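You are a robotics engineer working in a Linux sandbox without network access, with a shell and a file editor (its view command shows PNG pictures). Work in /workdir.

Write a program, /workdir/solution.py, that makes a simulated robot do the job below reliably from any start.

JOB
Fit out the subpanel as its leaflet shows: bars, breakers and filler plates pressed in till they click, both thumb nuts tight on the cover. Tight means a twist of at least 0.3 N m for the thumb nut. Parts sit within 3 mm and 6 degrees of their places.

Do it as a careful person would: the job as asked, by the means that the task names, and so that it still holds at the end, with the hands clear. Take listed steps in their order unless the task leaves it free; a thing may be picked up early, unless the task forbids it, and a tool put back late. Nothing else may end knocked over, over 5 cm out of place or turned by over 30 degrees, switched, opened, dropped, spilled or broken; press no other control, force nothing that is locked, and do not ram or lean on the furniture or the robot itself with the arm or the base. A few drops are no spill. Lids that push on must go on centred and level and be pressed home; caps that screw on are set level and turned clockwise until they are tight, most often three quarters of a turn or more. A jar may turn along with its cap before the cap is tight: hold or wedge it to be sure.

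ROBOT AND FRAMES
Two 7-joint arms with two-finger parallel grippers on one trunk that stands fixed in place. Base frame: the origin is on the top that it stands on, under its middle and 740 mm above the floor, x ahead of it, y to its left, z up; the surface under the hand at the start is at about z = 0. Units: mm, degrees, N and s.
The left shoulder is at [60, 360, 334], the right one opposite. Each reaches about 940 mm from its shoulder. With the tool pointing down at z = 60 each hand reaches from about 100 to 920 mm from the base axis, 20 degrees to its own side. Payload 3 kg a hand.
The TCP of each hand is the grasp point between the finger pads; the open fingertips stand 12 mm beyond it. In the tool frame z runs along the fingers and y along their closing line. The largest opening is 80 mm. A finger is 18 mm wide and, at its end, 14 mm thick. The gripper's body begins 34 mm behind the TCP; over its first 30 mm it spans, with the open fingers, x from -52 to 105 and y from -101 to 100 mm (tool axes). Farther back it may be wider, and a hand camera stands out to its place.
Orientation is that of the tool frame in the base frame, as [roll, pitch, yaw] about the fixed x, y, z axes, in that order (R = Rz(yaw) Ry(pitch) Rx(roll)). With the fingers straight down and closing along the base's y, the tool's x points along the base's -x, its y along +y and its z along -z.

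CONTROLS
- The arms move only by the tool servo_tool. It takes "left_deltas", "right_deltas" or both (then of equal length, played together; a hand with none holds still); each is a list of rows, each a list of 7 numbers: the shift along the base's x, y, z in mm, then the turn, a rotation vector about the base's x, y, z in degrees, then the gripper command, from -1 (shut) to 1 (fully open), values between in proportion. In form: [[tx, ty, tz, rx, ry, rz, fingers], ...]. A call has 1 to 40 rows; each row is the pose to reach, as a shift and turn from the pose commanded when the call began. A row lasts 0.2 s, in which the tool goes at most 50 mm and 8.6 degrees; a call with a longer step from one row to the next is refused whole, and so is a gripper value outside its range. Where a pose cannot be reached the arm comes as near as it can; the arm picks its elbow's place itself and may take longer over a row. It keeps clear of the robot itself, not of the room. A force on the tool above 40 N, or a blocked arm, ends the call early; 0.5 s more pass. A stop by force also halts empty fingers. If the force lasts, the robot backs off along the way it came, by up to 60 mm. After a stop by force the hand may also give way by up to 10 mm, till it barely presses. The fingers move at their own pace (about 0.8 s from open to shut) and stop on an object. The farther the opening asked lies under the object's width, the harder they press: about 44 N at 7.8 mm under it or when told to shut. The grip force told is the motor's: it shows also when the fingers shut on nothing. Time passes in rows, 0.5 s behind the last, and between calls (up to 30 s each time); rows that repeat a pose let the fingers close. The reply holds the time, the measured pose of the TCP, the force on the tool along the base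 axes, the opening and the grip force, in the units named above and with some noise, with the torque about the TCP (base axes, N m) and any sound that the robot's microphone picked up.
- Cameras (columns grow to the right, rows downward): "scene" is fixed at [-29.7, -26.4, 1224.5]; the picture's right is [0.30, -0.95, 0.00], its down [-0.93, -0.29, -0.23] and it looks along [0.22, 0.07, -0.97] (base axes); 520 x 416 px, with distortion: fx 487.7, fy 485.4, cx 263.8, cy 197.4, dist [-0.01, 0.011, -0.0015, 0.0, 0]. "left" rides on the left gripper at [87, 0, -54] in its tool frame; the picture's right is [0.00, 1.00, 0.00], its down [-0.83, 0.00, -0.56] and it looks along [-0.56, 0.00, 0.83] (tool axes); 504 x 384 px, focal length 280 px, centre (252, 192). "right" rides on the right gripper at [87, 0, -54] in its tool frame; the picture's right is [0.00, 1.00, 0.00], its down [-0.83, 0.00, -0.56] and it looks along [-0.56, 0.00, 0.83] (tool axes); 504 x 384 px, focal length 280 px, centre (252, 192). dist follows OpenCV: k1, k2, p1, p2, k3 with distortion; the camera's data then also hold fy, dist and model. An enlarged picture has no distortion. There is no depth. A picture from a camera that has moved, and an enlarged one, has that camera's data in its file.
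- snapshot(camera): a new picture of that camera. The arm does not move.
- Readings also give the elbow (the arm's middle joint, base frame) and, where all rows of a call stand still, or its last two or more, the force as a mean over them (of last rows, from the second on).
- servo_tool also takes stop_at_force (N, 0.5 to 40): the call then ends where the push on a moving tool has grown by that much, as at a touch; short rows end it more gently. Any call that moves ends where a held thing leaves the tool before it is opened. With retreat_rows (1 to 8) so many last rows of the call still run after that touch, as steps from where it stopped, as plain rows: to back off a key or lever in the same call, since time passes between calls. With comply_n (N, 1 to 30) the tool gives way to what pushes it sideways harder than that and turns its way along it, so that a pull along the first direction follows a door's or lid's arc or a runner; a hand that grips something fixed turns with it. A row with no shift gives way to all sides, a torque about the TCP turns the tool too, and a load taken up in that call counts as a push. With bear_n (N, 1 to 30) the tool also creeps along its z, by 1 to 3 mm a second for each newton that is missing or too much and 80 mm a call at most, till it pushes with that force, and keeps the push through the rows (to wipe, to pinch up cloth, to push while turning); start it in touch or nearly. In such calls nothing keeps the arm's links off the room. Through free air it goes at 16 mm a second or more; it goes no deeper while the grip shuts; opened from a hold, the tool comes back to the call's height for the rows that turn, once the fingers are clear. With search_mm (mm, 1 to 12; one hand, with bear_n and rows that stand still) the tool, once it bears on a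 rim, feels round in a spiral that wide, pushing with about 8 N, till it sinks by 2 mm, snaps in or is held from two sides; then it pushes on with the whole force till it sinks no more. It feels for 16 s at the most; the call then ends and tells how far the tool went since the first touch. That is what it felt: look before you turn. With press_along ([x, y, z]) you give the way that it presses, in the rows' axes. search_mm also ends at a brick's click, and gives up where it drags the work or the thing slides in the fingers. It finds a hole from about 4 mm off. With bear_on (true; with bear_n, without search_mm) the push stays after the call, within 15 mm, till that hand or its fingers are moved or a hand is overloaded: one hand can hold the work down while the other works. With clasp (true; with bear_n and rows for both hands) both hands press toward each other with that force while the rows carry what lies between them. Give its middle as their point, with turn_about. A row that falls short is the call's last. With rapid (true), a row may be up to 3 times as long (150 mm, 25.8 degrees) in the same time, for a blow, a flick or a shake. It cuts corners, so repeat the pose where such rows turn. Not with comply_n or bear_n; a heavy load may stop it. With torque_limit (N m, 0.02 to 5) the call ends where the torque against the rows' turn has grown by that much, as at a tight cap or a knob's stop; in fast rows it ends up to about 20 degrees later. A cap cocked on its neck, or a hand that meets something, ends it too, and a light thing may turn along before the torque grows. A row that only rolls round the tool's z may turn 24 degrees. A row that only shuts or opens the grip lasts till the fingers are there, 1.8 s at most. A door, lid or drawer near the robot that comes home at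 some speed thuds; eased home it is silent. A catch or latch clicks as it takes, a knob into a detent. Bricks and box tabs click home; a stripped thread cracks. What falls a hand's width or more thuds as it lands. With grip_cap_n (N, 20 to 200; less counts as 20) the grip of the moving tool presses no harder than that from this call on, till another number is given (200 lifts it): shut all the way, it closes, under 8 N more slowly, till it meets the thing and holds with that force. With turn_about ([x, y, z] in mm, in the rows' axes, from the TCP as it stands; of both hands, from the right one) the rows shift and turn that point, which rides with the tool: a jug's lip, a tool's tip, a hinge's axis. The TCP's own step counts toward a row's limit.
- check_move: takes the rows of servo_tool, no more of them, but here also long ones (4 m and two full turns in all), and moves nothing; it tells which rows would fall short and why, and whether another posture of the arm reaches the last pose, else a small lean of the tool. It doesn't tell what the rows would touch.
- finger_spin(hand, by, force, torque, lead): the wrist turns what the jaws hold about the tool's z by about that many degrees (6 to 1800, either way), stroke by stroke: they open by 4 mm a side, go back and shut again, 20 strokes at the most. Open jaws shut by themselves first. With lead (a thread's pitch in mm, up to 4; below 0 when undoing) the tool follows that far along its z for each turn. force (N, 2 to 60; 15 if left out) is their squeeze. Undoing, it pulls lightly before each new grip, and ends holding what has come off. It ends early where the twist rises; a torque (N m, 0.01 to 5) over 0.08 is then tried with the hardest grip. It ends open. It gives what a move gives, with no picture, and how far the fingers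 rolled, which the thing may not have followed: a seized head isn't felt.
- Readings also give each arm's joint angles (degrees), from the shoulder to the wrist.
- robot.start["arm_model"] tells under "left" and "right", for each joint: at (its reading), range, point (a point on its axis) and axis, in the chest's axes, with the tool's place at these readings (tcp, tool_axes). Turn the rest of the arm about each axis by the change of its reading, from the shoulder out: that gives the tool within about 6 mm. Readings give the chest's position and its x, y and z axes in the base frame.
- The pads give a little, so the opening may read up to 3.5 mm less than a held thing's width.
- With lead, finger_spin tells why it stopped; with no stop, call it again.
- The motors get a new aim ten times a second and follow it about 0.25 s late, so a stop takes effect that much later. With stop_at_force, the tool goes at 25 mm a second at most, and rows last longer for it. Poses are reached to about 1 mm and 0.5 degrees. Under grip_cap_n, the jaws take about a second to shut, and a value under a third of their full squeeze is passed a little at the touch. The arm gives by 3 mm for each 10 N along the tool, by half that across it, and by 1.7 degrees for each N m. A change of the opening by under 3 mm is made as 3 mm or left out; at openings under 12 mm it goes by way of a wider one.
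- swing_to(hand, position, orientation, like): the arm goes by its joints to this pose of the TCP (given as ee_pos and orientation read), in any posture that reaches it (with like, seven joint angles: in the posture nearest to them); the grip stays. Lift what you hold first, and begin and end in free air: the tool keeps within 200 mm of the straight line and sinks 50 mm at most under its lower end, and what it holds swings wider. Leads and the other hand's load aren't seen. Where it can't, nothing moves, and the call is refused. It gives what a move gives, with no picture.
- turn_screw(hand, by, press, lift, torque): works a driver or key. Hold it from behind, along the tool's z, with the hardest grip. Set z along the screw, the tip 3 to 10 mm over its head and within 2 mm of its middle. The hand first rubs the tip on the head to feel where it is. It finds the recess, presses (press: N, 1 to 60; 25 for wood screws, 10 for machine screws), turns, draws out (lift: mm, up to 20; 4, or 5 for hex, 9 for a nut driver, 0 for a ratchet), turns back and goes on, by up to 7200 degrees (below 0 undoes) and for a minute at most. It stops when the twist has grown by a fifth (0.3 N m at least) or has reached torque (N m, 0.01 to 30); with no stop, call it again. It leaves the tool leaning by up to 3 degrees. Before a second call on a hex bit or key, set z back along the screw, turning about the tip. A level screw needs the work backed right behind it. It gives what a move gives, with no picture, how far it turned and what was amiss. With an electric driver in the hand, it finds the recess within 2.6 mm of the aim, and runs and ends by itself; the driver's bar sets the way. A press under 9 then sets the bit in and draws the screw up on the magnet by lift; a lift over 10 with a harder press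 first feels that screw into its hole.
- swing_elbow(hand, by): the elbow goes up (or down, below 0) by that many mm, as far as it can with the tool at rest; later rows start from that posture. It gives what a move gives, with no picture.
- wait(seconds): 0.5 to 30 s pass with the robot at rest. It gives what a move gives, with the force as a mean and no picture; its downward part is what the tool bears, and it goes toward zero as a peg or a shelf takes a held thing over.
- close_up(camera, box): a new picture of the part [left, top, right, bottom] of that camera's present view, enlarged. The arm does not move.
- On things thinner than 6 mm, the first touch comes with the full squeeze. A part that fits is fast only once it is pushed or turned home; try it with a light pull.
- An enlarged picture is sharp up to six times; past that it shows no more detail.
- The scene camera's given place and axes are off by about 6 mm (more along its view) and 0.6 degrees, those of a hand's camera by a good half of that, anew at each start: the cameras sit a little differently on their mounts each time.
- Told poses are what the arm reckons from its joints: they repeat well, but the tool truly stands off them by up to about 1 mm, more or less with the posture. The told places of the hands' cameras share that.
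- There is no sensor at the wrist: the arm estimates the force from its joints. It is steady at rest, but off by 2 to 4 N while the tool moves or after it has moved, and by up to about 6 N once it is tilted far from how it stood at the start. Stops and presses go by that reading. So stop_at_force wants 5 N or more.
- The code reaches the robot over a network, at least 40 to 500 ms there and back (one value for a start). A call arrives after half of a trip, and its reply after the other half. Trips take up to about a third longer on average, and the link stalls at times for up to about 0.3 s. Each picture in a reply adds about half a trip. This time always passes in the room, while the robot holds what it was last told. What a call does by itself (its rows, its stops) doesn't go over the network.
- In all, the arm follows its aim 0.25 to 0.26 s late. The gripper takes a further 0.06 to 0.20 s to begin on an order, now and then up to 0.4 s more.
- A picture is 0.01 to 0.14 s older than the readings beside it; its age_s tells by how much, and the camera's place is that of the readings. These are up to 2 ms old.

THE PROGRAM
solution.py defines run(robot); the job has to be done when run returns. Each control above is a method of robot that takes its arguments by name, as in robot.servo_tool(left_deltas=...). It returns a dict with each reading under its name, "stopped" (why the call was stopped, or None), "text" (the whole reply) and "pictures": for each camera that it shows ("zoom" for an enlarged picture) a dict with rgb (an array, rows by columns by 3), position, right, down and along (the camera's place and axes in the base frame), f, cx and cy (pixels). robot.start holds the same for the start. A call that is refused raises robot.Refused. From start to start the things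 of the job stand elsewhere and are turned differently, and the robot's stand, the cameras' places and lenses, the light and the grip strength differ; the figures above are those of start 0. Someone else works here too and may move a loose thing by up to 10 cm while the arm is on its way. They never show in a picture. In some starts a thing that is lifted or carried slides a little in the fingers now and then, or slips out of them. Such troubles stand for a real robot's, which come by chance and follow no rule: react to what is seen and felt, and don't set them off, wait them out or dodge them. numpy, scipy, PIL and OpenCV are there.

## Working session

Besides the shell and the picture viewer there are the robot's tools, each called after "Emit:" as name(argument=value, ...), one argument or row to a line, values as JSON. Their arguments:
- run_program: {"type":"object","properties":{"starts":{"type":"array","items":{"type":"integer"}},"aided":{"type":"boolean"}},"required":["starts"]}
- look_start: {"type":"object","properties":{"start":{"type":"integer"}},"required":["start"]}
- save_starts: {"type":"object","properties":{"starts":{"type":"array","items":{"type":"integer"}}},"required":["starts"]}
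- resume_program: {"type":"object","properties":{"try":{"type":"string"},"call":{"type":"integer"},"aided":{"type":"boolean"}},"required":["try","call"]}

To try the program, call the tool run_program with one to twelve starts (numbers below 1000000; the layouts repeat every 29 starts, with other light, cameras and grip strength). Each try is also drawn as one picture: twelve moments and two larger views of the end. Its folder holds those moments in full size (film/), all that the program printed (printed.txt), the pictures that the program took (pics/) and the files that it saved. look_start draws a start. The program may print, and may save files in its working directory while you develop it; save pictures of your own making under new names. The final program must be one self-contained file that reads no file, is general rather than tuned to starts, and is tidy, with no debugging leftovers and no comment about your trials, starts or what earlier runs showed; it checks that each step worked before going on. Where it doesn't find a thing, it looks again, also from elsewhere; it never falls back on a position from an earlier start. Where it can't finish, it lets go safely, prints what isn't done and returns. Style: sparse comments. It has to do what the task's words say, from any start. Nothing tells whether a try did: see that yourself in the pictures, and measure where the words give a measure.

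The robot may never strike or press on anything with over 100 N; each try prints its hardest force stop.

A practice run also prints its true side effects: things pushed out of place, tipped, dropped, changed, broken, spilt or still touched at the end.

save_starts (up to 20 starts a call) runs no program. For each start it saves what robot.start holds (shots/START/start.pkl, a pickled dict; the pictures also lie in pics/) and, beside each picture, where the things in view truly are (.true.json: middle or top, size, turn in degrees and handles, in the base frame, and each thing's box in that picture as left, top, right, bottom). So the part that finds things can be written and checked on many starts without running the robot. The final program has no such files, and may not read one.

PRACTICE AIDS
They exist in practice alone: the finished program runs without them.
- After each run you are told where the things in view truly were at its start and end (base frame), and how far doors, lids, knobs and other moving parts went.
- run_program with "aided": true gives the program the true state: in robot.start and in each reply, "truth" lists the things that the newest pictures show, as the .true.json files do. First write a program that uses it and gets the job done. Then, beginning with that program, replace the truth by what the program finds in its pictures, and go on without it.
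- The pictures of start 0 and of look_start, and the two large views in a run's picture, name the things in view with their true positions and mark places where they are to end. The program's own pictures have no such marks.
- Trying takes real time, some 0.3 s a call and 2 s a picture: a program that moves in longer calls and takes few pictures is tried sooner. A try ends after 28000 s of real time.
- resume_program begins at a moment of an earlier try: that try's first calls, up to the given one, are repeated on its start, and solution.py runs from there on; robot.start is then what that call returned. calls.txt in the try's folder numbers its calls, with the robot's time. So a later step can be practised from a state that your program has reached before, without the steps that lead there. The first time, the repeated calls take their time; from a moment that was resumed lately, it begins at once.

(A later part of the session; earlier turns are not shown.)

```bash
cd /workdir && cat src/h_room.py src/i_grasp.py
```

```text
# ---------------------------------------------------------------- taking stock

LOOKOUTS = [(520, 330), (220, 330), (220, 60), (520, 60), (540, -200), (220, -200), (220, -450), (540, -450)]
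FAR_LOOKOUTS = [(380, -560), (380, -320), (100, -150), (380, -70), (680, -300), (400, 200), (100, 150), (600, 520), (280, 600)]
TILTING = (50, 50, 1, 1, 1, 50)


class Room:
    """What is known of the bench and the things on it, and the looking that keeps it so."""

    def __init__(self, robot, names):
        self.things, self.sounds, readings = [BENCH, *STANDS], collections.Counter(), dict(robot.start)
        self.arms = self.left, self.right = [Arm(robot, hand, readings, self.things, self.sounds) for hand in HANDS]
        self.left.other, self.right.other = self.right, self.left
        self.wanted, self.panel = collections.Counter(names), None
        self.doubts, self.searches = [], 0

    def others(self, *but):
        return [thing for thing in self.things if thing not in but]

    def named(self, *names):
        return [thing for thing in self.things if thing.name in names]

    def missing(self):
        return self.wanted - collections.Counter(thing.name for thing in self.things + [arm.load for arm in self.arms if arm.load])

    def forget(self, part):
        self.things.remove(part)
        self.doubts.append(part)

    def face(self, point, distance, **ways):
        """Looks at the point with the nearer arm, or else with the other; None if neither can."""
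        for arm in self.arms if point[1] > 60 else self.arms[::-1]:
            with contextlib.suppress(Setback):
                arm.face(np.array(point, float), distance, **ways)
                return arm

    def best_fit(self, name, poses, views, slack=RESTING):
        """The best fit of a large thing to the views, with how well they bear it out as its trust."""
        found = []
        for pose in poses:
            thing = Thing(name, pose)
            thing.pose, share = fit(thing, views, self.things, slack, (20, 14, 10, 6, 4, 3))
            thing.trust = share * max(agreement(view, thing, self.things)[0] for view in views)
            found.append(thing)
        return max(found, key=TRUST)

    def find_large(self, name, views, spot, spread, slack=RESTING, **options):
        rough = [Thing(name, search(view, name, spot, self.things, spread, **options)[0][1]) for view in views]
        poses = [search(view, name, thing.middle, self.things, 60, **options)[0][1] for view, thing in zip(views, rough)]
        return self.best_fit(name, poses, views, slack)

    def find_panel(self):
        views = []
        for x, near, far in ((340, -40, 300), (480, 60, 200), (220, 100, 140), (400, -300, 500)):
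            for arm, y in ((self.left, far), (self.right, near)):
                arm.face((x, y, 0), 520, yaws=(0, -30, 30), leans=(10,))
                views.append(arm.look())
                arm.eye.learn_bench([view for view in views if view.eye is arm.eye], self.things, 0.8)
            self.panel = self.find_large("panel", views[-2:], (x, (near + far) / 2), 330, yaws=range(0, 360, 12))
            if self.panel.trust > 0.15:
                self.things.append(self.panel)
                return
        raise Setback("the subpanel was not found")

    def find_leaflet(self, views):
        x, y, _ = self.panel.middle
        poses = [shift(x + back, y + side) @ turn(Z, -90) @ turn(X, 62) for back in range(190, 330, 40) for side in range(-80, 201, 40)]
        self.things[:] = self.others(*self.named("leaflet"))
        self.things.append(self.best_fit("leaflet", poses, views))

    def calibrate(self, arm):
        """Learns how the camera sits on the hand; gives the subpanel's pose as this arm sees it."""
        stations = []
        for yaw, lean, distance, along in ((90, 6, 440, 80), (90, 34, 190, -30), (0, 34, 430, -80), (0, 6, 200, 0),
                                           (-90, 6, 440, -80), (-90, 34, 190, 30), (-180, 15, 400, 80), (-180, 20, 200, 0)):
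            yaw = yaw if arm is self.left else -yaw
            with contextlib.suppress(Setback):
                arm.face(apply(self.panel.pose, (along, 0, 40)), distance, yaws=(yaw, yaw - 20, yaw + 20), leans=(lean,))
                wide = arm.look()
                wide.fingers.shape = pads(arm.width)
                stations.append([wide] + [arm.look(apply(self.panel.pose, (x, 0, 30)), 200) for x in (-70, 70)])
        if len(stations) < 4:
            raise Setback(f"the {arm.hand} camera cannot see the subpanel from enough sides")
        arm.eye.learn_bench([view for views in stations for view in views[1:]], self.things)
        rough, fits = self.panel.pose, []
        for y in (0, -10, 10, -20, 20):
            fits += [calibrate(self.panel.at(rough @ shift(x, y)), stations) for x in (0, -PITCH, PITCH)]
            share, pose, arm.eye.error = max(fits, key=operator.itemgetter(0))
            if share > 0.75:
                break
        if share < 0.5:
            raise Setback(f"the {arm.hand} camera does not recognise the subpanel")
        return pose

    def find_cover(self):
        for spot in (*[part.middle for part in self.doubts], (350, 500), (350, 350), (300, 680), (400, 150), (400, -100), (400, -350)):
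            arm = self.face((*spot[:2], 0), 500)
            if not arm:
                continue
            view = arm.look()
            floors = (14, 45, 75) if np.linalg.norm(spot[:2] - self.panel.middle[:2]) < 200 else (14,)
            cover = max((self.find_large("cover", [view], spot, 330, TILTING, floor=floor) for floor in floors), key=TRUST)
            if cover.trust > 0.15:
                sides = ((-90, -60, -120, -30, -150), (90, 60, 120, 30, 150))
                views = [view] + [arm.look(cover.middle, 400) for yaws in sides if (arm := self.face(cover.middle, 380, yaws=yaws, leans=(25,)))]
                cover.pose, share = fit(cover, views, self.things, FREE, (20, 14, 10, 6, 4, 2, 1))
                if share > 0.35:
                    self.things.append(cover)
                    if not self.named("rest"):
                        self.things.append(self.find_large("rest", views, cover.middle, 150))
                    return

    def take_stock(self, spot, height=450.0):
        """Checks the known parts round a spot, and enlarges each patch there that may be another one."""
        arm = self.face((*spot[:2], 0), height)
        if not arm:
            return
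        wide, names = arm.look(), [name for name in KEY_PAINTS if self.wanted[name]]

        def steep(point):
            return np.linalg.norm((point - wide.pose[:3, 3])[:2]) < 0.75 * wide.pose[2, 3]

        for part in self.named(*names):
            match, _, sight = agreement(wide, part, self.others(part))
            if steep(part.middle) and sight > 0.8 and match < 0.6:
                self.things.remove(part)
                self.things += filter(None, [locate(arm.look(part.middle), [part.name], part.middle, self.things, hint=part)])
        for paint in dict.fromkeys(KEY_PAINTS[name] for name in names):
            for patch in spots(wide, paint, self.things)[:8]:
                if steep(patch) and all(thing.distance(patch) > 4 for thing in self.things):
                    alike = [name for name in names if KEY_PAINTS[name] == paint]
                    alike += [name for name in self.missing() if name.endswith("breaker") and paint == BLACK]
                    self.things += filter(None, [locate(arm.look(patch), alike, patch, self.things)])
        for name in names:
            for spare in sorted(self.named(name), key=TRUST, reverse=True)[self.wanted[name]:]:
                self.things.remove(spare)

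    def get_bearings(self):
        self.find_panel()
        views = [arm.look() for side in (-30, 90)
                 if (arm := self.face(self.panel.middle + (330, side, 60), 470, yaws=(0, -30, 30), leans=(25, 12)))]
        self.find_leaflet(views)
        self.panel.pose = self.calibrate(self.right)
        self.panel.pose = stepped(self.panel.pose, between(self.panel.pose, self.calibrate(self.left)) / 2)
        self.find_leaflet(views)
        self.find_cover()
        for spot in LOOKOUTS:
            self.take_stock(spot)
        self.search_on(FAR_LOOKOUTS)

    def search_on(self, lookouts, height=380.0):
        for spot in lookouts:
            if self.missing().keys() - {"cover"}:
                self.take_stock(spot, height)

    def find_tumbled(self, part):
        """Looks for a missing part on top of other things or against them, first widely and then closely."""
        if not self.missing()[part.name]:
            return
        for distance, size in ((340, 400), (250, 190)):
            spot = np.r_[part.middle[:2], min(part.middle[2], 60)]
            views = [arm.look(spot, size) for yaw in (0, 120, 240)
                     if (arm := self.face(spot, distance, yaws=(yaw, yaw - 30, yaw + 30), leans=(22,)))]
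            if not views:
                return
            part = tumbled(views, part.name, self.things)
        if part.trust > 0.25:
            self.things.append(part)

    def account(self, name):
        """Looks again wherever something went amiss, and all over if no part of this name is known."""
        if self.missing()["cover"] and (self.doubts or name == "cover"):
            self.find_cover()
        doubts, self.doubts = self.doubts, []
        for part in doubts:
            self.take_stock(part.middle, 340)
            if part.name in KEY_PAINTS and self.missing()[part.name]:
                self.search_on(part.middle + 110 * np.array([X, Y, -X, -Y]))
                self.find_tumbled(part)
        if not self.named(name) and self.searches < 6:
            self.searches += 1
            self.search_on(np.array(LOOKOUTS + FAR_LOOKOUTS) + CHANCE.uniform(-60, 60, 2))
            self.find_tumbled(Thing(name, self.panel.pose @ shift(CHANCE.uniform(-100, 100))))
        if not self.named(name):
            raise Setback(f"no {name} was found")


# ---------------------------------------------------------------- grasps

HOVER, MOST_LEAN = 100.0, 55.0
SKEWS, FLAT_LEANS = (-15, 15, -30, 30, -45, 45), (-49, 49)
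COST = operator.attrgetter("cost")


@dataclass(eq=False)
class Grasp:
    """The tool's pose in a part's frame; jaws that come down askew turn the part till they have the `square` grasp."""
    pose: np.ndarray
    width: float
    cost: float = 0.0
    sure: bool = True
    square: "Grasp" = None

    def opening(self, spare):
        return min(80, round(self.width + spare))


@dataclass
class Hold:
    """A grasp that an arm can take on a part at a pose."""
    cost: float
    arm: Arm
    grasp: Grasp
    pose: np.ndarray


def pinches(part):
    """Closing line, width, middle, how far the fingertips may pass the middle, and cost."""
    if part.kind == "breaker":
        half = part.shape.halves[0, 0]
        across = [(X, 2 * half, middle, 20, 0.3) for middle in ((0, 0, 42), (0, -14, 26), (0, 14, 26))]
        return across + [pinch for deep, cost in ((half - 2.5, 0), (8 - half, 2)) for pinch in (
            (Y, 46, (0, 0, 55), (deep, 9, 10), cost), (Z, 58, (0, 17, 29), (deep, 10, 10), cost + 0.5),
            *[(Z, 44, (0, y, 22), (deep, 9, 9), cost + 1) for y in (-34, 34)])]
    if part.kind == "bar":
        return ([(Y, 16, (x, 0, 8), (20, 20, 6), abs(x) / 40) for x in (0, -12, 12, -24, 24, -40, 40)]
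                + [(Z, 24, (x, 0, 12), (20, 5.4, 20), abs(x) / 80) for x in (0, -20, 20, -38, 38)])
    if part.kind == "plate":
        return [(Y, 28, (0, 0, 20), 9, 0), (X, 10, (0, 0, 20), 9, 1), (Y, 56, (0, 0, 9), 7, 1)]
    if part.kind == "nut":
        return [(turn(Z, yaw)[:3, 0], 26.6, (0, 0, 12), (11, 11, deep), cost) for yaw in range(0, 180, 30) for deep, cost in ((8, 0), (3.5, 1))]
    return [(Y, 14, (0, -21, 14), (20, 20, 9), 0)]


@functools.lru_cache(maxsize=None)
def grasps(name):
    part, found = Thing(name, np.eye(4)), []
    for closing, width, middle, limits, cost in pinches(part):
        for angle, side in itertools.product((*range(0, 360, 15), *FLAT_LEANS * (part.kind == "plate")), (1, -1)):
            back = np.round(turn(closing, angle)[:3, :3] @ (X if closing[2] else Z), 9)
            pose = np.eye(4)
            pose[:3, :3] = np.transpose([np.cross(back, side * closing), side * closing, -back])
            pose[:3, 3] = middle + np.sign(back) * np.maximum(0, np.abs(pose[:3, :3]) @ (9, 0, 12) - limits)
            if gaps(pose[None], gripper(round(width) + 4), [part])[0] > 0.5:
                end_on = part.kind == "bar" and abs(pose[0, :3] @ unit(Eye.MOUNT[:3, 3])) > 0.92
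                found.append(Grasp(pose, width, cost + 1.5 * end_on))
    return found


def top_grasps(part, skews=(0,)):
    """The grasps straight from above, turned by these angles."""
    pose = squared(part)
    return [Grasp(grasp.pose @ turn(Z, skew), (grasp.width + 14 + abs(skew) / 3.5) / np.cos(np.radians(skew)) - 16,
                  grasp.cost + 3 + abs(skew) / 12, square=grasp) if skew else grasp
            for grasp in grasps(part.name) if leans((pose @ grasp.pose)[None])[0] < 7
            for skew in skews if not skew or part.kind == "bar" and abs(grasp.pose[0, 3]) < 22]


def can_seat(part, grasp):
    """Whether the tool stands straight, central and deep enough on the part to put it in."""
    widths, lean, aside, height = {"bar": ((16,), 20, 30, 18), "breaker": ((46,), 8, 6, 67), "plate": ((10, 28), 8, 6, 27),
                                   "nut": ((26.6,), 4, 3, 25), "cover": ((14,), 36, 25, 32)}[part.kind]
    x, _, z = grasp.pose[:3, 3]
    return grasp.sure and grasp.width in widths and leans(grasp.pose[None])[0] < lean and abs(x) < aside and z < height


@functools.lru_cache(maxsize=None)
def stands_it_up(name, grasp):
    """Whether a part held so can be set upright on the bench."""
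    tools = np.array(twins(Thing(name, np.eye(4)))) @ grasp.pose
    return ((leans(tools) < MOST_LEAN) & (gaps(tools, gripper(grasp.opening(14)), [BENCH]) > 0.8)).any()


def leans(tools):
    return np.degrees(np.arccos(np.clip(-tools[:, 2, 2], -1, 1)))


def squared(part):
    """The pose that a leaning bar takes as the jaws shut on it."""
    if part.kind != "bar" or abs(part.pose[2, 2]) > 0.5:
        return part.pose
    up = part.pose[:3, 2]
    return nudged(part.pose, np.r_[0, 0, 0, unit(np.cross(Z, up)) * np.degrees(np.arcsin(up[2]))], shift(*part.middle))


def standoff(tools):
    """Where a leaning tool comes down, before it goes in sideways; a flat one so reaches under an overhang."""
    poses = np.array(tools)
    poses[..., :2, 3] -= np.where(poses[..., 2, 2:3] > -0.68, 26, 7) * poses[..., :2, 2]
    return poses


def approaches(arm, tools):
    """Postures above the tool poses from which the arm can come straight down, and their cost."""
    joints, cost = arm.postures(above(standoff(tools), HOVER), 3)
    lower, strain = arm.chain.solve(tools, joints, 12, 0)
    return joints, np.where(arm.room(lower, working=True) > 8, np.sqrt(np.maximum(cost, strain)), np.inf)


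def blind(tools, around):
    """Whether the camera, from above each tool pose, fails to show where the fingers are to go."""
    cameras = above(standoff(tools), HOVER) @ Eye.MOUNT
    sight = tools[:, :3, 3] - cameras[:, :3, 3]
    line = cameras[:, None, :3, 3] + np.linspace(0.4, 0.85, 10)[:, None] * sight[:, None]
    return (np.min([thing.distance(line) for thing in around], (0, 2)) < 8) | ((unit(sight) * cameras[:, :3, 2]).sum(1) < 0.93)


def holds(arms, choices, around, spare, margin):
    """The pairs of part pose and grasp that each arm can get to, with the jaws `spare` mm wider than the part."""
    if not choices:
        return []
    tools = np.array([pose @ grasp.pose for pose, grasp in choices])
    lean = leans(tools)
    openings, gap = np.array([grasp.opening(spare) for _, grasp in choices]), np.full(len(tools), -np.inf)
    for opening in np.unique(openings[lean < MOST_LEAN]):
        some = np.flatnonzero((openings == opening) & (lean < MOST_LEAN))
        some = some[gaps(tools[some], gripper(opening), [BENCH]) > min(margin, 0.8)]
        path = np.concatenate([tools[some], *[above(standoff(tools[some]), rise) for rise in (0, 25, 55)]])
        gap[some] = gaps(path, gripper(opening), [thing for thing in around if thing is not BENCH], 12).reshape(4, -1).min(0)
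    clear, found = np.flatnonzero(gap > margin), []
    for arm in arms if len(clear) else ():
        far = np.linalg.norm(tools[clear, :2, 3] - arm.chain.points[0, :2], axis=1)
        cost = 0.7 * approaches(arm, tools[clear])[1] + (lean[clear] / 45) ** 2 + ((12 - gap[clear]) / 7) ** 2 + (far / 800) ** 4
        cost += 1.5 * blind(tools[clear], around)
        for tool in arm.failed:
            cost += 3 * np.exp(-np.sum(((tools[clear] - tool) / (0.6, 0.6, 0.6, 25)) ** 2, (1, 2)))
        found += [Hold(value + choices[k][1].cost, arm, choices[k][1], choices[k][0]) for k, value in zip(clear, cost) if value < np.inf]
    return sorted(found, key=COST)


def picks(arms, part, choices, around, margin):
    """The holds on a part where it lies, with room for it to turn as the jaws shut, and to be lifted."""
    pose, solid = squared(part), [thing for thing in around if thing is not BENCH]
    turned = np.array([pose @ grasp.pose @ inverse((grasp.square or grasp).pose) for grasp in choices]).reshape(-1, 4, 4)
    lifted = np.array([above(standoff(pose @ grasp.pose), 65) @ inverse(grasp.pose) for grasp in choices]).reshape(-1, 4, 4)
    free = (gaps(turned, part.shape, solid, 5) > [3 if grasp.square else -np.inf for grasp in choices]) & (gaps(lifted, part.shape, [MAST]) > -3)
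    return holds(arms, [(pose, grasp) for grasp in itertools.compress(choices, free)], around, 16, margin)


def presses(part, spread):
    """Ways to set the fingertips on top of a part, as grasps; only spread fingers can steer it."""
    pose = squared(part)
    points = apply(pose, part.shape.edges[0])
    top = apply(inverse(pose), points[points[:, 2] > points[:, 2].max() - 1.5])
    size = np.ptp(top, axis=0)
    middle = apply(pose, np.clip(part.shape.middle, top.min(0) + size / 4, top.max(0) - size / 4))
    along, free = pose[:3, size.argmax()], np.clip(size.max() - 45, 0, 50)
    if spread:
        ways = itertools.product((0,), np.add.outer((0, 180), (0, -7, 7, -14, 14)).ravel(), (0, -15, 15, -30, 30), (0,) * bool(free > 20))
    else:
        ways = itertools.product({0, -0.6 * free, 0.6 * free}, range(0, 360, 15), (0, -20, 20, -40, 40), (0, -15, 15))
    found = []
    for offset, yaw, lean, roll in ways:
        tool = turn(Z, np.degrees(np.arctan2(along[1], along[0])) + 90 + yaw) @ turn(X, roll) @ turn(Y, lean) @ DOWN
        tool = shift(*middle + offset * along) @ tool @ shift(*np.sign(tool[2, :2].round(3)) * (9, 13), -12)
        askew = spread * abs((yaw + 90) % 180 - 90)
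        if not (lean and roll):
            found.append(Grasp(inverse(pose) @ tool, spread * (free - askew), (abs(lean) + abs(roll)) / 12 + askew / 14))
    return found


def slide_path(arms, part, press, around):
    """Poses through which a press takes a part to where it can be picked up; searched wave by wave on a lattice."""
    arm, pivot, solid = press.arm, shift(*part.middle), [thing for thing in around if thing is not BENCH]
    least = min(4, gaps(press.pose[None], part.shape, solid)[0] - 1)
    ends = [grasp for grasp in top_grasps(part, (0, -30, 30)) if part.kind != "bar" or not grasp.pose[0, 3]]
    steps = sorted(itertools.product((0, -1, 1), (0, -1, 1), (0, -1, 1) if press.grasp.width else (0,)), key=np.count_nonzero)
    paths, wave, found = {(0, 0, 0): []}, {(0, 0, 0): approaches(arm, (press.pose @ press.grasp.pose)[None])[0][0]}, []
    for count in range(28):
        fresh = {}
        for step, (cell, joints) in itertools.product(steps, wave.items()):
            x, y, yaw = near = tuple(map(operator.add, cell, step))
            if near not in paths and abs(yaw) < 8:
                paths[near], fresh[near] = [*paths[cell], nudged(press.pose, np.array([12 * x, 12 * y, 0, 0, 0, 12 * yaw]), pivot)], joints
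        if not fresh or len(paths) > 6000:
            break
        poses = np.array([paths[cell][-1] for cell in fresh])
        joints, strain = arm.chain.solve(poses @ press.grasp.pose, list(fresh.values()), 6, 0)
        clear = (np.isfinite(strain) & (arm.room(joints, working=True) > 8) & (gaps(poses, part.shape, solid, 5) > least)
                 & (gaps(poses @ press.grasp.pose, gripper(press.grasp.opening(0)), solid, 5) > 2.5))
        wave = dict(itertools.compress(zip(fresh, joints), clear))
        room = np.max([gaps(poses[clear] @ grasp.pose, gripper(grasp.opening(16)), solid, 15) - 3 * bool(grasp.square) for grasp in ends], 0)
        for k in np.argsort(-room)[:min(40, (room > 4).sum()):8]:
            path = paths[list(wave)[k]]
            if picks(arms, part.at(path[-1]), ends, around, 4):
                found.append((room[k] - 1.5 * count, path))
                break
        if len(found) > 2:
            break
    return max(found, key=operator.itemgetter(0))[1] if found else None


def best_drag(arms, part, around):
    """A press on a part that cannot be grasped where it lies, and the way to slide it."""
    for spread in (True, False) if top_grasps(part) else ():
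        starts = holds(arms, [(squared(part), press) for press in presses(part, spread)], around, 0, 2.5)
        for press in starts[:3] + starts[3:60:10]:
            if path := slide_path(arms, part, press, around):
                return press, path


@functools.lru_cache(maxsize=None)
def elbow_room(giving, taking):
    """How far two hands on the same part keep apart while one comes and the other goes."""
    poses = [inverse(giving.pose @ shift(z=-back)) @ taking.pose @ shift(z=-out) for back, out in ((0, 0), (0, 30), (0, 60), (30, 0), (60, 0))]
    return gaps(np.array(poses), gripper(taking.opening(20)), [Thing("hand", np.eye(4), gripper(giving.opening(14)))]).min()


def meetings(giver, taking, spot):
    """Poses and postures, the handiest first, in which the giver offers its load to the other hand, held back from it."""
    offer = giver.load.pose @ taking.pose @ shift(z=-70)
    mean = Z + offer[:3, 2]
    level = np.eye(4)
    level[:3, :3] = Rotation.align_vectors([-Z, X], [unit(mean) if np.linalg.norm(mean) > 0.2 else -X, unit(Z - offer[:3, 2])])[0].as_matrix()
    tools = np.array([shift(spot[0], spot[1], height) @ turn(Z, yaw) @ turn(Y, pitch) @ level
                      for height in (150, 230) for yaw in range(0, 360, 30) for pitch in (0, -20, 20)])
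    (own, cost), (their, their_cost) = giver.postures(tools, 20), giver.other.postures(tools @ offer, 20)
    closer, strain = giver.other.chain.solve(tools @ offer @ shift(z=70), their, 12, 0)
    cost = cost + np.maximum(their_cost, strain) + giver.chain.solve(tools @ shift(z=-70), own, 12, 0)[1] + tools[:, 2, 3] / 150
    spread = (giver.chain.body(own)[1] - giver.other.chain.body(their)[1])[:, -1, 1] * np.sign(giver.chain.points[0, 1])
    cost += np.maximum(0, 220 - spread) / 40  # crossed wrists are hard to part again
    cost[(spread < 50) | (gaps(tools @ offer @ shift(z=70), gripper(60), giver.things) < 15)] = np.inf
    for k in np.argsort(cost)[:np.isfinite(cost).sum()]:
        if giver.other.room(np.array([their[k], closer[k]]), own[k], working=True).min() > 25:
            yield (tools[k], own[k]), (tools[k] @ offer, their[k])
```

```bash
cd /workdir && cat src/a_head.py src/e_find.py; grep -n "locate\|take_stock" runs/051_start180/log.txt | sed -n 1,60p | cut -c1-190
```

```text
"""Fits out the subpanel with two arms: bars, breakers, cover, thumb nuts and filler plates."""
import collections
import contextlib
import functools
import itertools
import operator
import re
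from dataclasses import dataclass, field

import cv2
import numpy as np
from scipy.sparse.csgraph import dijkstra
from scipy.spatial.transform import Rotation

X, Y, Z = np.eye(3)
HANDS = ("left", "right")
CHANCE = np.random.default_rng(0)


# ---------------------------------------------------------------- poses (4 x 4, mm and degrees)

def shift(x=0.0, y=0.0, z=0.0):
    pose = np.eye(4)
    pose[:3, 3] = x, y, z
    return pose


def turn(axis, degrees=1.0):
    pose = np.eye(4)
    pose[:3, :3] = cv2.Rodrigues(np.radians(degrees) * np.asarray(axis, float))[0]
    return pose


def inverse(pose):
    out = np.eye(4)
    out[:3, :3] = pose[:3, :3].T
    out[:3, 3] = -pose[:3, :3].T @ pose[:3, 3]
    return out


def apply(pose, points):
    return np.asarray(points, float) @ pose[:3, :3].T + pose[:3, 3]


def between(start, end):
    """Shift and rotation vector, in base axes, that lead from one pose to the other."""
    spin = Rotation.from_matrix(end[:3, :3] @ start[:3, :3].T).as_rotvec(degrees=True)
    return np.r_[end[:3, 3] - start[:3, 3], spin]


def stepped(pose, step):
    out = turn(step[3:]) @ pose
    out[:3, 3] = pose[:3, 3] + step[:3]
    return out


def apart(a, b):
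    step = between(a, b)
    return np.linalg.norm(step[:3]), np.linalg.norm(step[3:])


def unit(v):
    v = np.asarray(v, float)
    return v / (np.linalg.norm(v, axis=-1, keepdims=True) + 1e-12)


def above(pose, height):
    return shift(z=height) @ pose


DOWN = turn(Y, 180)


# ---------------------------------------------------------------- finding things

# How things come to rest, and how likely each way is.
RESTS = {
    "breaker": [(np.eye(4), 1), (turn(Y, -90), 1), (turn(Y, 90), 1), *[(turn(X, angle), 0.85) for angle in (90, -90, 137, -137, -155)]],
    "bar": [(np.eye(4), 1), (turn(X, 102), 1), (turn(X, 180), 0.6)],
    "plate": [(np.eye(4), 1), (turn(Y, 80), 0.9), (turn(Y, 122), 0.9), (turn(Y, 180), 0.7)],
    "nut": [(np.eye(4), 1), *[(turn(X, angle), 0.9) for angle in (90, 49, 180)]],
}
KEY_PAINTS = {"red breaker": RED, "blue breaker": BLUE, "yellow breaker": YELLOW, "green bar": GREEN,
              "thumb nut": BRASS, "main breaker": WHITE, "white bar": WHITE, "filler plate": BLACK}
WORK_LOW, WORK_HIGH = np.array([-40, -680]), np.array([780, 820])
TRUST = operator.attrgetter("trust")


def settled(shape, pose, floor=0.0):
    return shift(z=floor - apply(pose, shape.edges[0])[:, 2].min()) @ pose


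def search(view, name, spot, others, spread, floor=0.0, yaws=range(0, 360, 15)):
    """Tries the thing in all its resting poses round a spot; gives the best scores with their poses and odds."""
    shape = SHAPES[name]
    thing, origin = Thing(name, np.eye(4)), view.pose[:3, 3]
    cell = max(1.5, 0.38 * np.sqrt(shape.radius), shape.radius / 24)
    inner = int(1.25 * shape.radius / cell) + 2
    outer = inner + int(spread / cell)
    ticks = np.arange(-outer, outer + 1) * cell
    plane = np.stack(np.meshgrid(spot[0] + ticks, spot[1] + ticks, [floor + 15]), -1)[:, :, 0]
    rays, pixels = unit(plane - origin), view.project(plane)
    depth, behind, _ = (v.reshape(plane.shape[:2]) for v in cast([view.fingers, *others], origin, rays.reshape(-1, 3)))
    misfits = np.array([sample(image, pixels) for image in view.misfits])
    clear = view.inside(pixels) & (behind != ANY) & (origin[2] + depth * rays[..., 2] < floor + 8)
    unexplained = np.take_along_axis(misfits, behind[None], 0)[0] * clear
    gains = ((unexplained - misfits) * clear).astype(np.float32)
    core = rays[outer - inner:outer + inner + 1, outer - inner:outer + inner + 1]

    def attempt(lying, yaw):
        pose = shift(*spot[:2]) @ turn(Z, yaw) @ lying
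        _, paints, hit = (v.reshape(core.shape[:2]) for v in cast([thing.at(pose)], origin, core.reshape(-1, 3)))
        body = (hit == 0).astype(np.float32)
        score = -0.5 * cv2.matchTemplate(unexplained, cv2.dilate(body, np.ones((5, 5))) - body, cv2.TM_CCORR)
        for paint in set(shape.paints) - {ANY}:
            score += cv2.matchTemplate(gains[paint], (paints == paint).astype(np.float32), cv2.TM_CCORR)
        _, best, _, place = cv2.minMaxLoc(score)
        return best * cell ** 2, shift(*(np.array(place) - (outer - inner)) * cell) @ pose, yaw

    results, by_score = [], operator.itemgetter(0)
    for rest, odds in RESTS.get(thing.kind, [(np.eye(4), 1)]):
        lying = settled(shape, rest, floor)
        lying = shift(*-apply(lying, shape.middle)[:2]) @ lying
        rough = max((attempt(lying, yaw) for yaw in yaws), key=by_score)[2]
        score, pose, _ = max((attempt(lying, rough + fine) for fine in range(-9, 10, 3)), key=by_score)
        results.append((score * odds, pose, odds))
    return sorted(results, key=by_score, reverse=True)


def agreement(view, thing, others):
    """How well the picture's colours bear out the thing (1 at best), the area they explain and the share in sight."""
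    origin = view.pose[:3, 3]
    corners = view.project(apply(thing.pose, thing.shape.corners))
    scale = view.focal / apply(inverse(view.pose), thing.middle)[2]
    cell = max(0.8, thing.shape.radius / 50)
    low, high = np.clip([corners.min(0) - 6 * scale, corners.max(0) + 6 * scale], -view.size, 2 * view.size)
    if scale <= 0 or (high - low).min() < 3 * cell * scale:
        return 0.0, 0.0, 0.0
    pixels = np.stack(np.meshgrid(*[np.arange(a, b, cell * scale) for a, b in zip(low, high)]), -1)
    rays = view.rays(pixels).reshape(-1, 3)
    depth, paints, _ = (v.reshape(pixels.shape[:2]) for v in cast([thing], origin, rays))
    back, behind, _ = (v.reshape(pixels.shape[:2]) for v in cast([view.fingers, *others], origin, rays))
    body = np.isfinite(depth)
    seen = body & (depth < back + 1) & view.inside(pixels) & (paints != ANY)
    if seen.sum() < 20:
        return 0.0, 0.0, 0.0
    misfits = np.array([sample(image, pixels) for image in view.misfits])
    own, other = (np.take_along_axis(misfits, v[None], 0)[0] for v in (paints, behind))
    # Upright faces are lit by the bench and take on its colour, and a label on one may lie in deep shade.
    height = np.where(body, depth, 0) * rays[:, 2].reshape(body.shape)
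    excused = np.where((paints == WHITE) & (thing.kind == "breaker"), 0.2, misfits[TABLE] + 0.1)
    own = np.where(np.hypot(*np.gradient(height)) > 0.4 * cell, np.minimum(own, excused), own)
    ring = (cv2.dilate(body.astype(np.uint8), np.ones((11, 11))) > cv2.dilate(body.astype(np.uint8), np.ones((5, 5))))
    ring &= view.inside(pixels) & (behind != ANY)
    spill = other[ring].sum() / max(ring.sum(), 20)
    worst = max(own[seen & (paints == paint)].sum() / max((seen & (paints == paint)).sum(), 0.1 * seen.sum())
                for paint in np.unique(paints[seen]))
    gain = ((other - own)[seen].sum() - 0.5 * other[ring].sum()) * cell ** 2
    return 1 - max(0.5 * (own[seen].mean() + worst), 0.8 * spill), gain, seen.sum() / body.sum()


def spots(view, paint, others):
    """Middles of the patches of a paint that nothing known accounts for, the largest first."""
    pixels = np.argwhere((view.misfits[paint] < 0.3) & (view.misfits[TABLE] > 0.6))[:, ::-1]
    origin, rays = view.pose[:3, 3], view.rays(pixels)
    ground = origin + rays * ((15 - origin[2]) / np.minimum(rays[:, 2:], -0.1))
    keep = ((ground[:, :2] > WORK_LOW) & (ground[:, :2] < WORK_HIGH)).all(1) & (rays[:, 2] < -0.7)
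    pixels, rays, ground = pixels[keep], rays[keep], ground[keep]
    scale = view.focal / origin[2]
    for nudge in 4 * np.array([X, -X, Y, -Y]):
        keep = cast([view.fingers, *others], origin + nudge, rays)[1] == TABLE
        pixels, rays, ground = pixels[keep], rays[keep], ground[keep]
    mask = np.zeros(view.size[::-1], np.uint8)
    mask[pixels[:, 1], pixels[:, 0]] = 1
    labels = cv2.connectedComponents(cv2.dilate(mask, np.ones((int(6 * scale) + 1,) * 2)))[1][pixels[:, 1], pixels[:, 0]]
    areas = np.bincount(labels) / scale ** 2
    least = 400 if paint in (BLACK, WHITE) else 120
    return [np.median(ground[labels == k], 0) for k in np.argsort(-areas) if least < areas[k] < 6000]


def holes_seen(view, poses):
    """For each pose of a bar, how clearly its row of dark holes shows in the picture, from 0 to 1."""
    marks = np.array([(x + along, 5.5, 15.8 + up) for x in SCREWS for along, up in ((0, 0), (-4.5, 0), (4.5, 0), (0, -4), (0, 4))])
    sides = np.sign(((view.pose[:3, 3] - poses[:, :3, 3]) * poses[:, :3, 1]).sum(1))
    points = np.where(sides[:, None, None] > 0, marks, marks * (1, -1, 1)) @ poses[:, :3, :3].transpose(0, 2, 1) + poses[:, None, :3, 3]
    light = tones(sample(view.smooth, view.project(points)))[0].reshape(len(poses), len(SCREWS), -1)
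    return np.clip((light[..., 1:].min(2) - light[..., 0]) / 0.25, 0, 1).mean(1)


def lying_bars(view, name, spot, spread):
    """The two poses of a bar on its side that the clearest row of holes near the spot allows, if there is such a row."""
    lying = settled(SHAPES[name], turn(X, 102))
    hole, ticks = apply(lying, (0, 5.5, 15.8)), np.arange(-spread - 10, spread + 10, 0.8)
    plane = np.stack(np.meshgrid(spot[0] + ticks, spot[1] + ticks, hole[2:]), -1)[:, :, 0]
    light = tones(sample(view.smooth, view.project(plane)))[0]
    dips = cv2.erode(light, cv2.circle(np.zeros((11, 11), np.uint8), (5, 5), 5, 1)) - light
    turns = np.array([turn(Z, yaw) @ shift(*-hole) @ lying for yaw in range(0, 360, 2)]).reshape(2, -1, 4, 4)
    poses = np.concatenate([shift(*place) @ turns for place in plane.reshape(-1, 3)[np.argsort(-dips.ravel())[:150]]], 1)
    seen = holes_seen(view, poses[0])
    return poses[:, seen.argmax()] if seen.max() > 0.6 else []


def turned_round(view, breaker):
    """How clearly a breaker's toggle shows on the other side than its pose has it, from 0 to 1."""
    own, opposite = sample(view.misfits[BLACK], view.project(apply(breaker.pose, [[(0, -4.75, 62), (0, 4.75, 62)]])))[0]
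    return max(0, own - opposite)


def judged(view, name, pose, others):
    """The thing fitted from that pose, with how far it can be trusted and how much of the picture it explains."""
    thing, fits, holes = Thing(name, pose), [], 0.0
    for yaw in (0, 8, -8):
        guess = thing.at(nudged(pose, np.r_[0, 0, 0, yaw * Z], shift(*thing.middle)))
        fits.append(fit(guess, [view], others, reaches=(5, 4, 2.5, 1.5, 1)))
        if not 0.4 < fits[0][1] < 0.7:
            break
    thing.pose, share = max(fits, key=operator.itemgetter(1))
    if thing.kind == "bar":
        guesses = [pose] + [thing.pose @ shift(x) for x in (0, -10, 10, -20, 20) if share > 0.4]
        fits = [fit(thing.at(guess), [view], others, reaches=(2, 1)) for guess in guesses]
        thing.pose, share, holes = max(((*trial, holes_seen(view, trial[0][None])[0]) for trial in fits),
                                       key=lambda trial: trial[1] + trial[2] + agreement(view, thing.at(trial[0]), others)[0] / 2)
    match, gain, sight = agreement(view, thing, others)
    if thing.kind == "breaker":
        match *= 1 - 0.4 * turned_round(view, thing)
    possible = gaps(thing.pose[None], thing.shape, others)[0] > -7
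    thing.trust = match * max(share, holes) * min(1, sight / 0.8) * possible
    return thing, (gain + 2000 * holes ** 2) * (0.5 + share) * match


def locate(view, names, spot, others, spread=45, hint=None):
    """The best borne-out thing with one of the names near the spot; None if there is none."""
    best, most = None, 0.0
    for name in names:
        found = search(view, name, spot, others, spread)
        guesses = [(pose, odds) for score, pose, odds in found[:4] if score > max(50, 0.6 * found[0][0])]
        if name.endswith("bar"):
            guesses += [(pose, 1) for pose in lying_bars(view, name, spot, spread)]
        if name.endswith("breaker"):
            guesses += [(pose @ turn(Z, 180), odds) for pose, odds in guesses if pose[2, 2] > 0.9]
        for pose, odds in guesses + ([] if hint is None else [(hint.pose, 1.05)]):
            thing, merit = judged(view, name, pose, others)
            if thing.trust > (np.clip(0.6 * hint.trust, 0.18, 0.3) if odds > 1 else 0.42) and merit * odds > most:
                best, most, thing.trust = thing, merit * odds, thing.trust * min(1, odds)
    return best


class Survey:
    """A view, with how much better than the known things each paint explains its pixels."""

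    def __init__(self, view, others):
        self.view, misfits = view, np.array(view.misfits)[:, ::2, ::2]
        self.rays = view.rays(np.stack(np.meshgrid(*[np.arange(0, size, 2) for size in view.size]), -1))
        hits = cast([view.fingers, *others], view.pose[:3, 3], self.rays.reshape(-1, 3))
        self.depth, behind, _ = (values.reshape(misfits.shape[1:]) for values in hits)
        known = np.take_along_axis(misfits, behind[None], 0)
        shaded = np.where(np.isin(behind, (GREY, WHITE, METAL)), misfits[BLACK] + 0.15, 1)
        self.gains = (np.minimum(known, shaded) - misfits) * (behind != ANY)
        self.gains[WHITE:COPPER] *= 2

    def seeds(self, paint, count):
        """Points that may lie on something unknown of this paint."""
        odds = cv2.erode(self.gains[paint], np.ones((3, 3))).clip(1e-3).astype(float).ravel() ** 4
        rays, origin = CHANCE.choice(self.rays.reshape(-1, 3), count, p=odds / odds.sum()), self.view.pose[:3, 3]
        return origin + rays * (CHANCE.uniform(5, 105, (count, 1)) - origin[2]) / rays[:, 2:]

    def score(self, poses, points, normals, paints):
        local = (inverse(self.view.pose) @ poses).astype(np.float32)
        places = local[:, :3, :3] @ points.T.astype(np.float32) + local[:, :3, 3:]
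        depth = np.linalg.norm(places, axis=1)
        facing = -(local[:, :3, :3] @ normals.T.astype(np.float32) * places).sum(1) / depth
        pixels = (self.view.centre[:, None] + self.view.focal * places[:, :2] / places[:, 2:]).transpose(0, 2, 1)
        inside = self.view.inside(pixels)
        columns, rows = (pixels / 2 + 0.5).astype(int).transpose(2, 0, 1) * inside
        return (self.gains[paints, rows, columns] * facing.clip(0) * inside * (depth < self.depth[rows, columns] + 3)).sum(1)


def tumbled(views, name, others):
    """A part at whatever height and tilt it has come to rest, as well as views from several sides bear one out."""
    shape, surveys = SHAPES[name], [Survey(view, others) for view in views]
    points, _, paints = shape.skin
    ground = np.stack(np.meshgrid(*map(np.arange, WORK_LOW, WORK_HIGH, (3, 3)), [0], indexing="ij"), -1)[:, :, 0]
    heights = 1e6 - cast(others, 1e6 * Z, unit(ground - 1e6 * Z).reshape(-1, 3))[0].reshape(ground.shape[:2])

    def score(poses, stride=1):
        x, y, z = (poses[:, :3, :3] @ points[::stride].T + poses[:, :3, 3:]).transpose(1, 0, 2)
        sunk = sample(heights, (np.stack([y, x], -1) - WORK_LOW[::-1]) / 3) - z
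        seen = [survey.score(poses, *[values[::stride] for values in shape.skin]) for survey in surveys]
        return np.mean(seen, 0) - (sunk / 10 - 0.2).clip(0, 1).sum(1)

    def shaken(poses, size):
        jolts = np.tile(np.eye(4), (len(poses), 1, 1))
        jolts[:, :3, :3] = Rotation.from_rotvec(CHANCE.normal(0, 2 * size / shape.radius, (len(poses), 3))).as_matrix()
        jolts[:, :3, 3] = shape.middle - jolts[:, :3, :3] @ shape.middle + CHANCE.normal(0, size, (len(poses), 3))
        return poses @ jolts

    poses = np.tile(np.eye(4), (8000 * len(views), 1, 1))
    poses[:, :3, :3] = Rotation.from_quat(CHANCE.normal(size=(len(poses), 4))).as_matrix()
    anchors = CHANCE.choice(points[paints == KEY_PAINTS[name]], len(poses))
    poses[:, :3, 3] = np.concatenate([survey.seeds(KEY_PAINTS[name], 8000) for survey in surveys]) - (poses[:, :3, :3] @ anchors[..., None])[..., 0]
    scores = score(poses, 5)
    for count, size, stride in ((400, 0.12, 3), (100, 0.06, 2), (30, 0.025, 1)):
        poses = poses[np.argsort(-scores)[:count]]
        scores = score(poses, stride)
        for _ in range(50):
            trials = shaken(poses, size * shape.radius)
            gained = score(trials, stride) - scores
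            poses[gained > 0], scores = trials[gained > 0], scores + gained.clip(0)
    found = []
    for pose in poses[np.argsort(-scores)]:
        part = Thing(name, pose)
        if len(found) < 10 and all(max(apart(nearest_twin(part, other.pose), other.pose)) > 8 for other in found):
            part.pose, share = fit(part, views, others, FREE, (6, 5, 4, 3, 2, 1.5, 1))
            matches, gains, sights = np.transpose([agreement(view, part, others) for view in views])
            possible = abs(gaps(part.pose[None], shape, others)[0]) < 7 and gains.sum() > 0
            part.trust = share * (matches @ sights) / max(sights.sum(), 1.5) * possible
            found.append(part)
    return max(found, key=TRUST)


def twins(thing):
    """The thing's pose and all others that its symmetry makes the same."""
    if thing.kind == "nut":
        return [thing.pose @ turn(Z, yaw) for yaw in range(0, 360, 30)]
    return [thing.pose, thing.pose @ turn(Z, 180)] if thing.kind in ("bar", "plate") else [thing.pose]


def nearest_twin(thing, pose):
    twin = min(twins(thing), key=lambda twin: apart(twin, pose)[1])
    return twin @ turn(Z, between(twin, pose)[3:] @ twin[:3, 2]) if thing.kind == "nut" else twin
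104:>> take_stock [520 330] 
107:# 99 l look<take_stock<g snapshot
108:# 100 l look<take_stock<g close_up
109:   locate 1.3s ['red breaker'] [674.78 399.6   15.  ] -> None
110:# 101 l look<take_stock<g close_up
111:   locate 1.0s ['yellow breaker'] [502.5 356.1  15. ] -> None
112:# 102 l look<take_stock<g close_up
113:   locate 1.3s ['yellow breaker'] [427.06  91.34  15.  ] -> None
114:# 103 l look<take_stock<g close_up
115:   locate 4.4s ['green bar'] [497.13 127.72  15.  ] -> green bar [489.   133.38   7.41] z [-0.04  0.98 -0.21] x [-1.   -0.04 -0.  ] 0.93
116:# 104 l look<take_stock<g close_up
117:   locate 0.5s ['thumb nut'] [502.5  356.09  15.  ] -> thumb nut [502.77 356.06   9.  ] z [-0.  0.  1.] x [ 0.99 -0.16  0.  ] 0.88
118:# 105 l look<take_stock<g close_up
119:   locate 0.7s ['thumb nut'] [427.1  92.6  15. ] -> thumb nut [431.59  80.16   9.  ] z [-0. -0.  1.] x [ 0.98 -0.2   0.  ] 0.85
120:# 106 l look<take_stock<g close_up
121:   locate 0.5s ['thumb nut'] [688.3  409.53  15.  ] -> None
122:# 107 l look<take_stock<g close_up
123:   locate 5.6s ['main breaker', 'white bar'] [472.61 273.22  15.  ] -> white bar [473.02 270.79   7.41] z [ 0.67  0.71 -0.21] x [-0.73  0.69  0.  ] 0.86
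124:# 108 l look<take_stock<g close_up
125:   locate 5.1s ['filler plate', 'main breaker', 'red breaker', 'blue breaker', 'yellow breaker'] [600.82 368.4   15.  ] -> None
126:# 109 l look<take_stock<g close_up
127:   locate 4.6s ['filler plate', 'main breaker', 'red breaker', 'blue breaker', 'yellow breaker'] [662.65 393.91  15.  ] -> None
128:>> take_stock [220 330] 
131:# 112 l look<take_stock<g snapshot
132:# 113 l look<take_stock<g close_up
133:   locate 2.3s ['main breaker', 'white bar'] [ 88.23 105.    15.  ] -> main breaker [ 95.74 125.45  25.25] z [-0.98  0.18  0.  ] x [ 0. -0.  1.] 0.74
134:# 114 l look<take_stock<g close_up
135:   locate 1.6s ['main breaker', 'white bar'] [123.06 555.82  15.  ] -> None
136:>> take_stock [220  60] 
141:# 119 r look<take_stock<g snapshot
142:# 120 r look<take_stock<g close_up
143:   locate 1.2s ['red breaker'] [ 250.3  -298.45   15.  ] -> red breaker [ 233.76 -284.47   12.55] z [ 0.82 -0.57 -0.  ] x [ 0. -0.  1.] 0.83
144:# 121 r look<take_stock<g close_up
145:   locate 1.4s ['red breaker'] [412.5  -62.32  15.  ] -> red breaker [421.4  -49.88  12.55] z [-0.58 -0.82 -0.  ] x [ 0. -0.  1.] 0.73
146:# 122 r look<take_stock<g close_up
147:   locate 3.2s ['filler plate', 'blue breaker', 'yellow breaker'] [ 462.37 -139.69   15.  ] -> yellow breaker [ 477.18 -158.2    12.55] z [-0.15 -0.99  0.  ] x [0. 0. 1.] 0.74
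148:# 123 r look<take_stock<g close_up
149:   locate 1.8s ['filler plate', 'blue breaker'] [ 247.09 -176.52   15.  ] -> filler plate [ 247.52 -179.     11.  ] z [ 0. -0.  1.] x [0.97 0.25 0.  ] 1.0
150:# 124 r look<take_stock<g close_up
151:   locate 1.8s ['filler plate', 'blue breaker'] [ 155.76 -111.19   15.  ] -> filler plate [ 155.43 -112.68   11.  ] z [ 0. -0.  1.] x [-0.99  0.17  0.  ] 0.99
152:>> take_stock [520  60] ['blue breaker']
155:# 127 r look<take_stock<g snapshot
156:# 128 r look<take_stock<g close_up
157:   locate 4.0s ['green bar'] [489.   133.38   7.41] -> green bar [489.08 135.81   7.41] z [-0.04  0.98 -0.21] x [-1.   -0.04  0.  ] 0.72
158:# 129 r look<take_stock<g close_up
159:   locate 1.0s ['blue breaker'] [ 488.38 -239.78   15.  ] -> blue breaker [ 487.36 -253.17   12.55] z [0. 1. 0.] x [ 0. -0.  1.] 0.72
160:# 130 r look<take_stock<g close_up
161:   locate 1.3s ['blue breaker'] [ 603.89 -183.26   15.  ] -> blue breaker [ 624.2  -173.19   12.55] z [-0.94  0.35 -0.  ] x [-0. -0.  1.] 0.49
162:# 131 r look<take_stock<g close_up
163:   locate 1.1s ['blue breaker'] [566.07 -23.5   15.  ] -> None
164:# 132 r look<take_stock<g close_up
165:   locate 2.5s ['main breaker', 'white bar'] [553.22 -43.97  15.  ] -> None
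166:# 133 r look<take_stock<g close_up
167:   locate 1.7s ['filler plate', 'blue breaker'] [545.13 -57.94  15.  ] -> None
168:>> take_stock [ 540 -200] ['blue breaker']
171:# 136 r look<take_stock<g snapshot
172:# 137 r look<take_stock<g close_up
173:   locate 0.9s ['thumb nut'] [431.59  80.16   9.  ] -> thumb nut [432.41  83.39   9.  ] z [-0.  0.  1.] x [ 0.82 -0.57  0.  ] 0.75
174:# 138 r look<take_stock<g close_up
175:   locate 0.3s ['thumb nut'] [ 765.11 -236.61   15.  ] -> None
```

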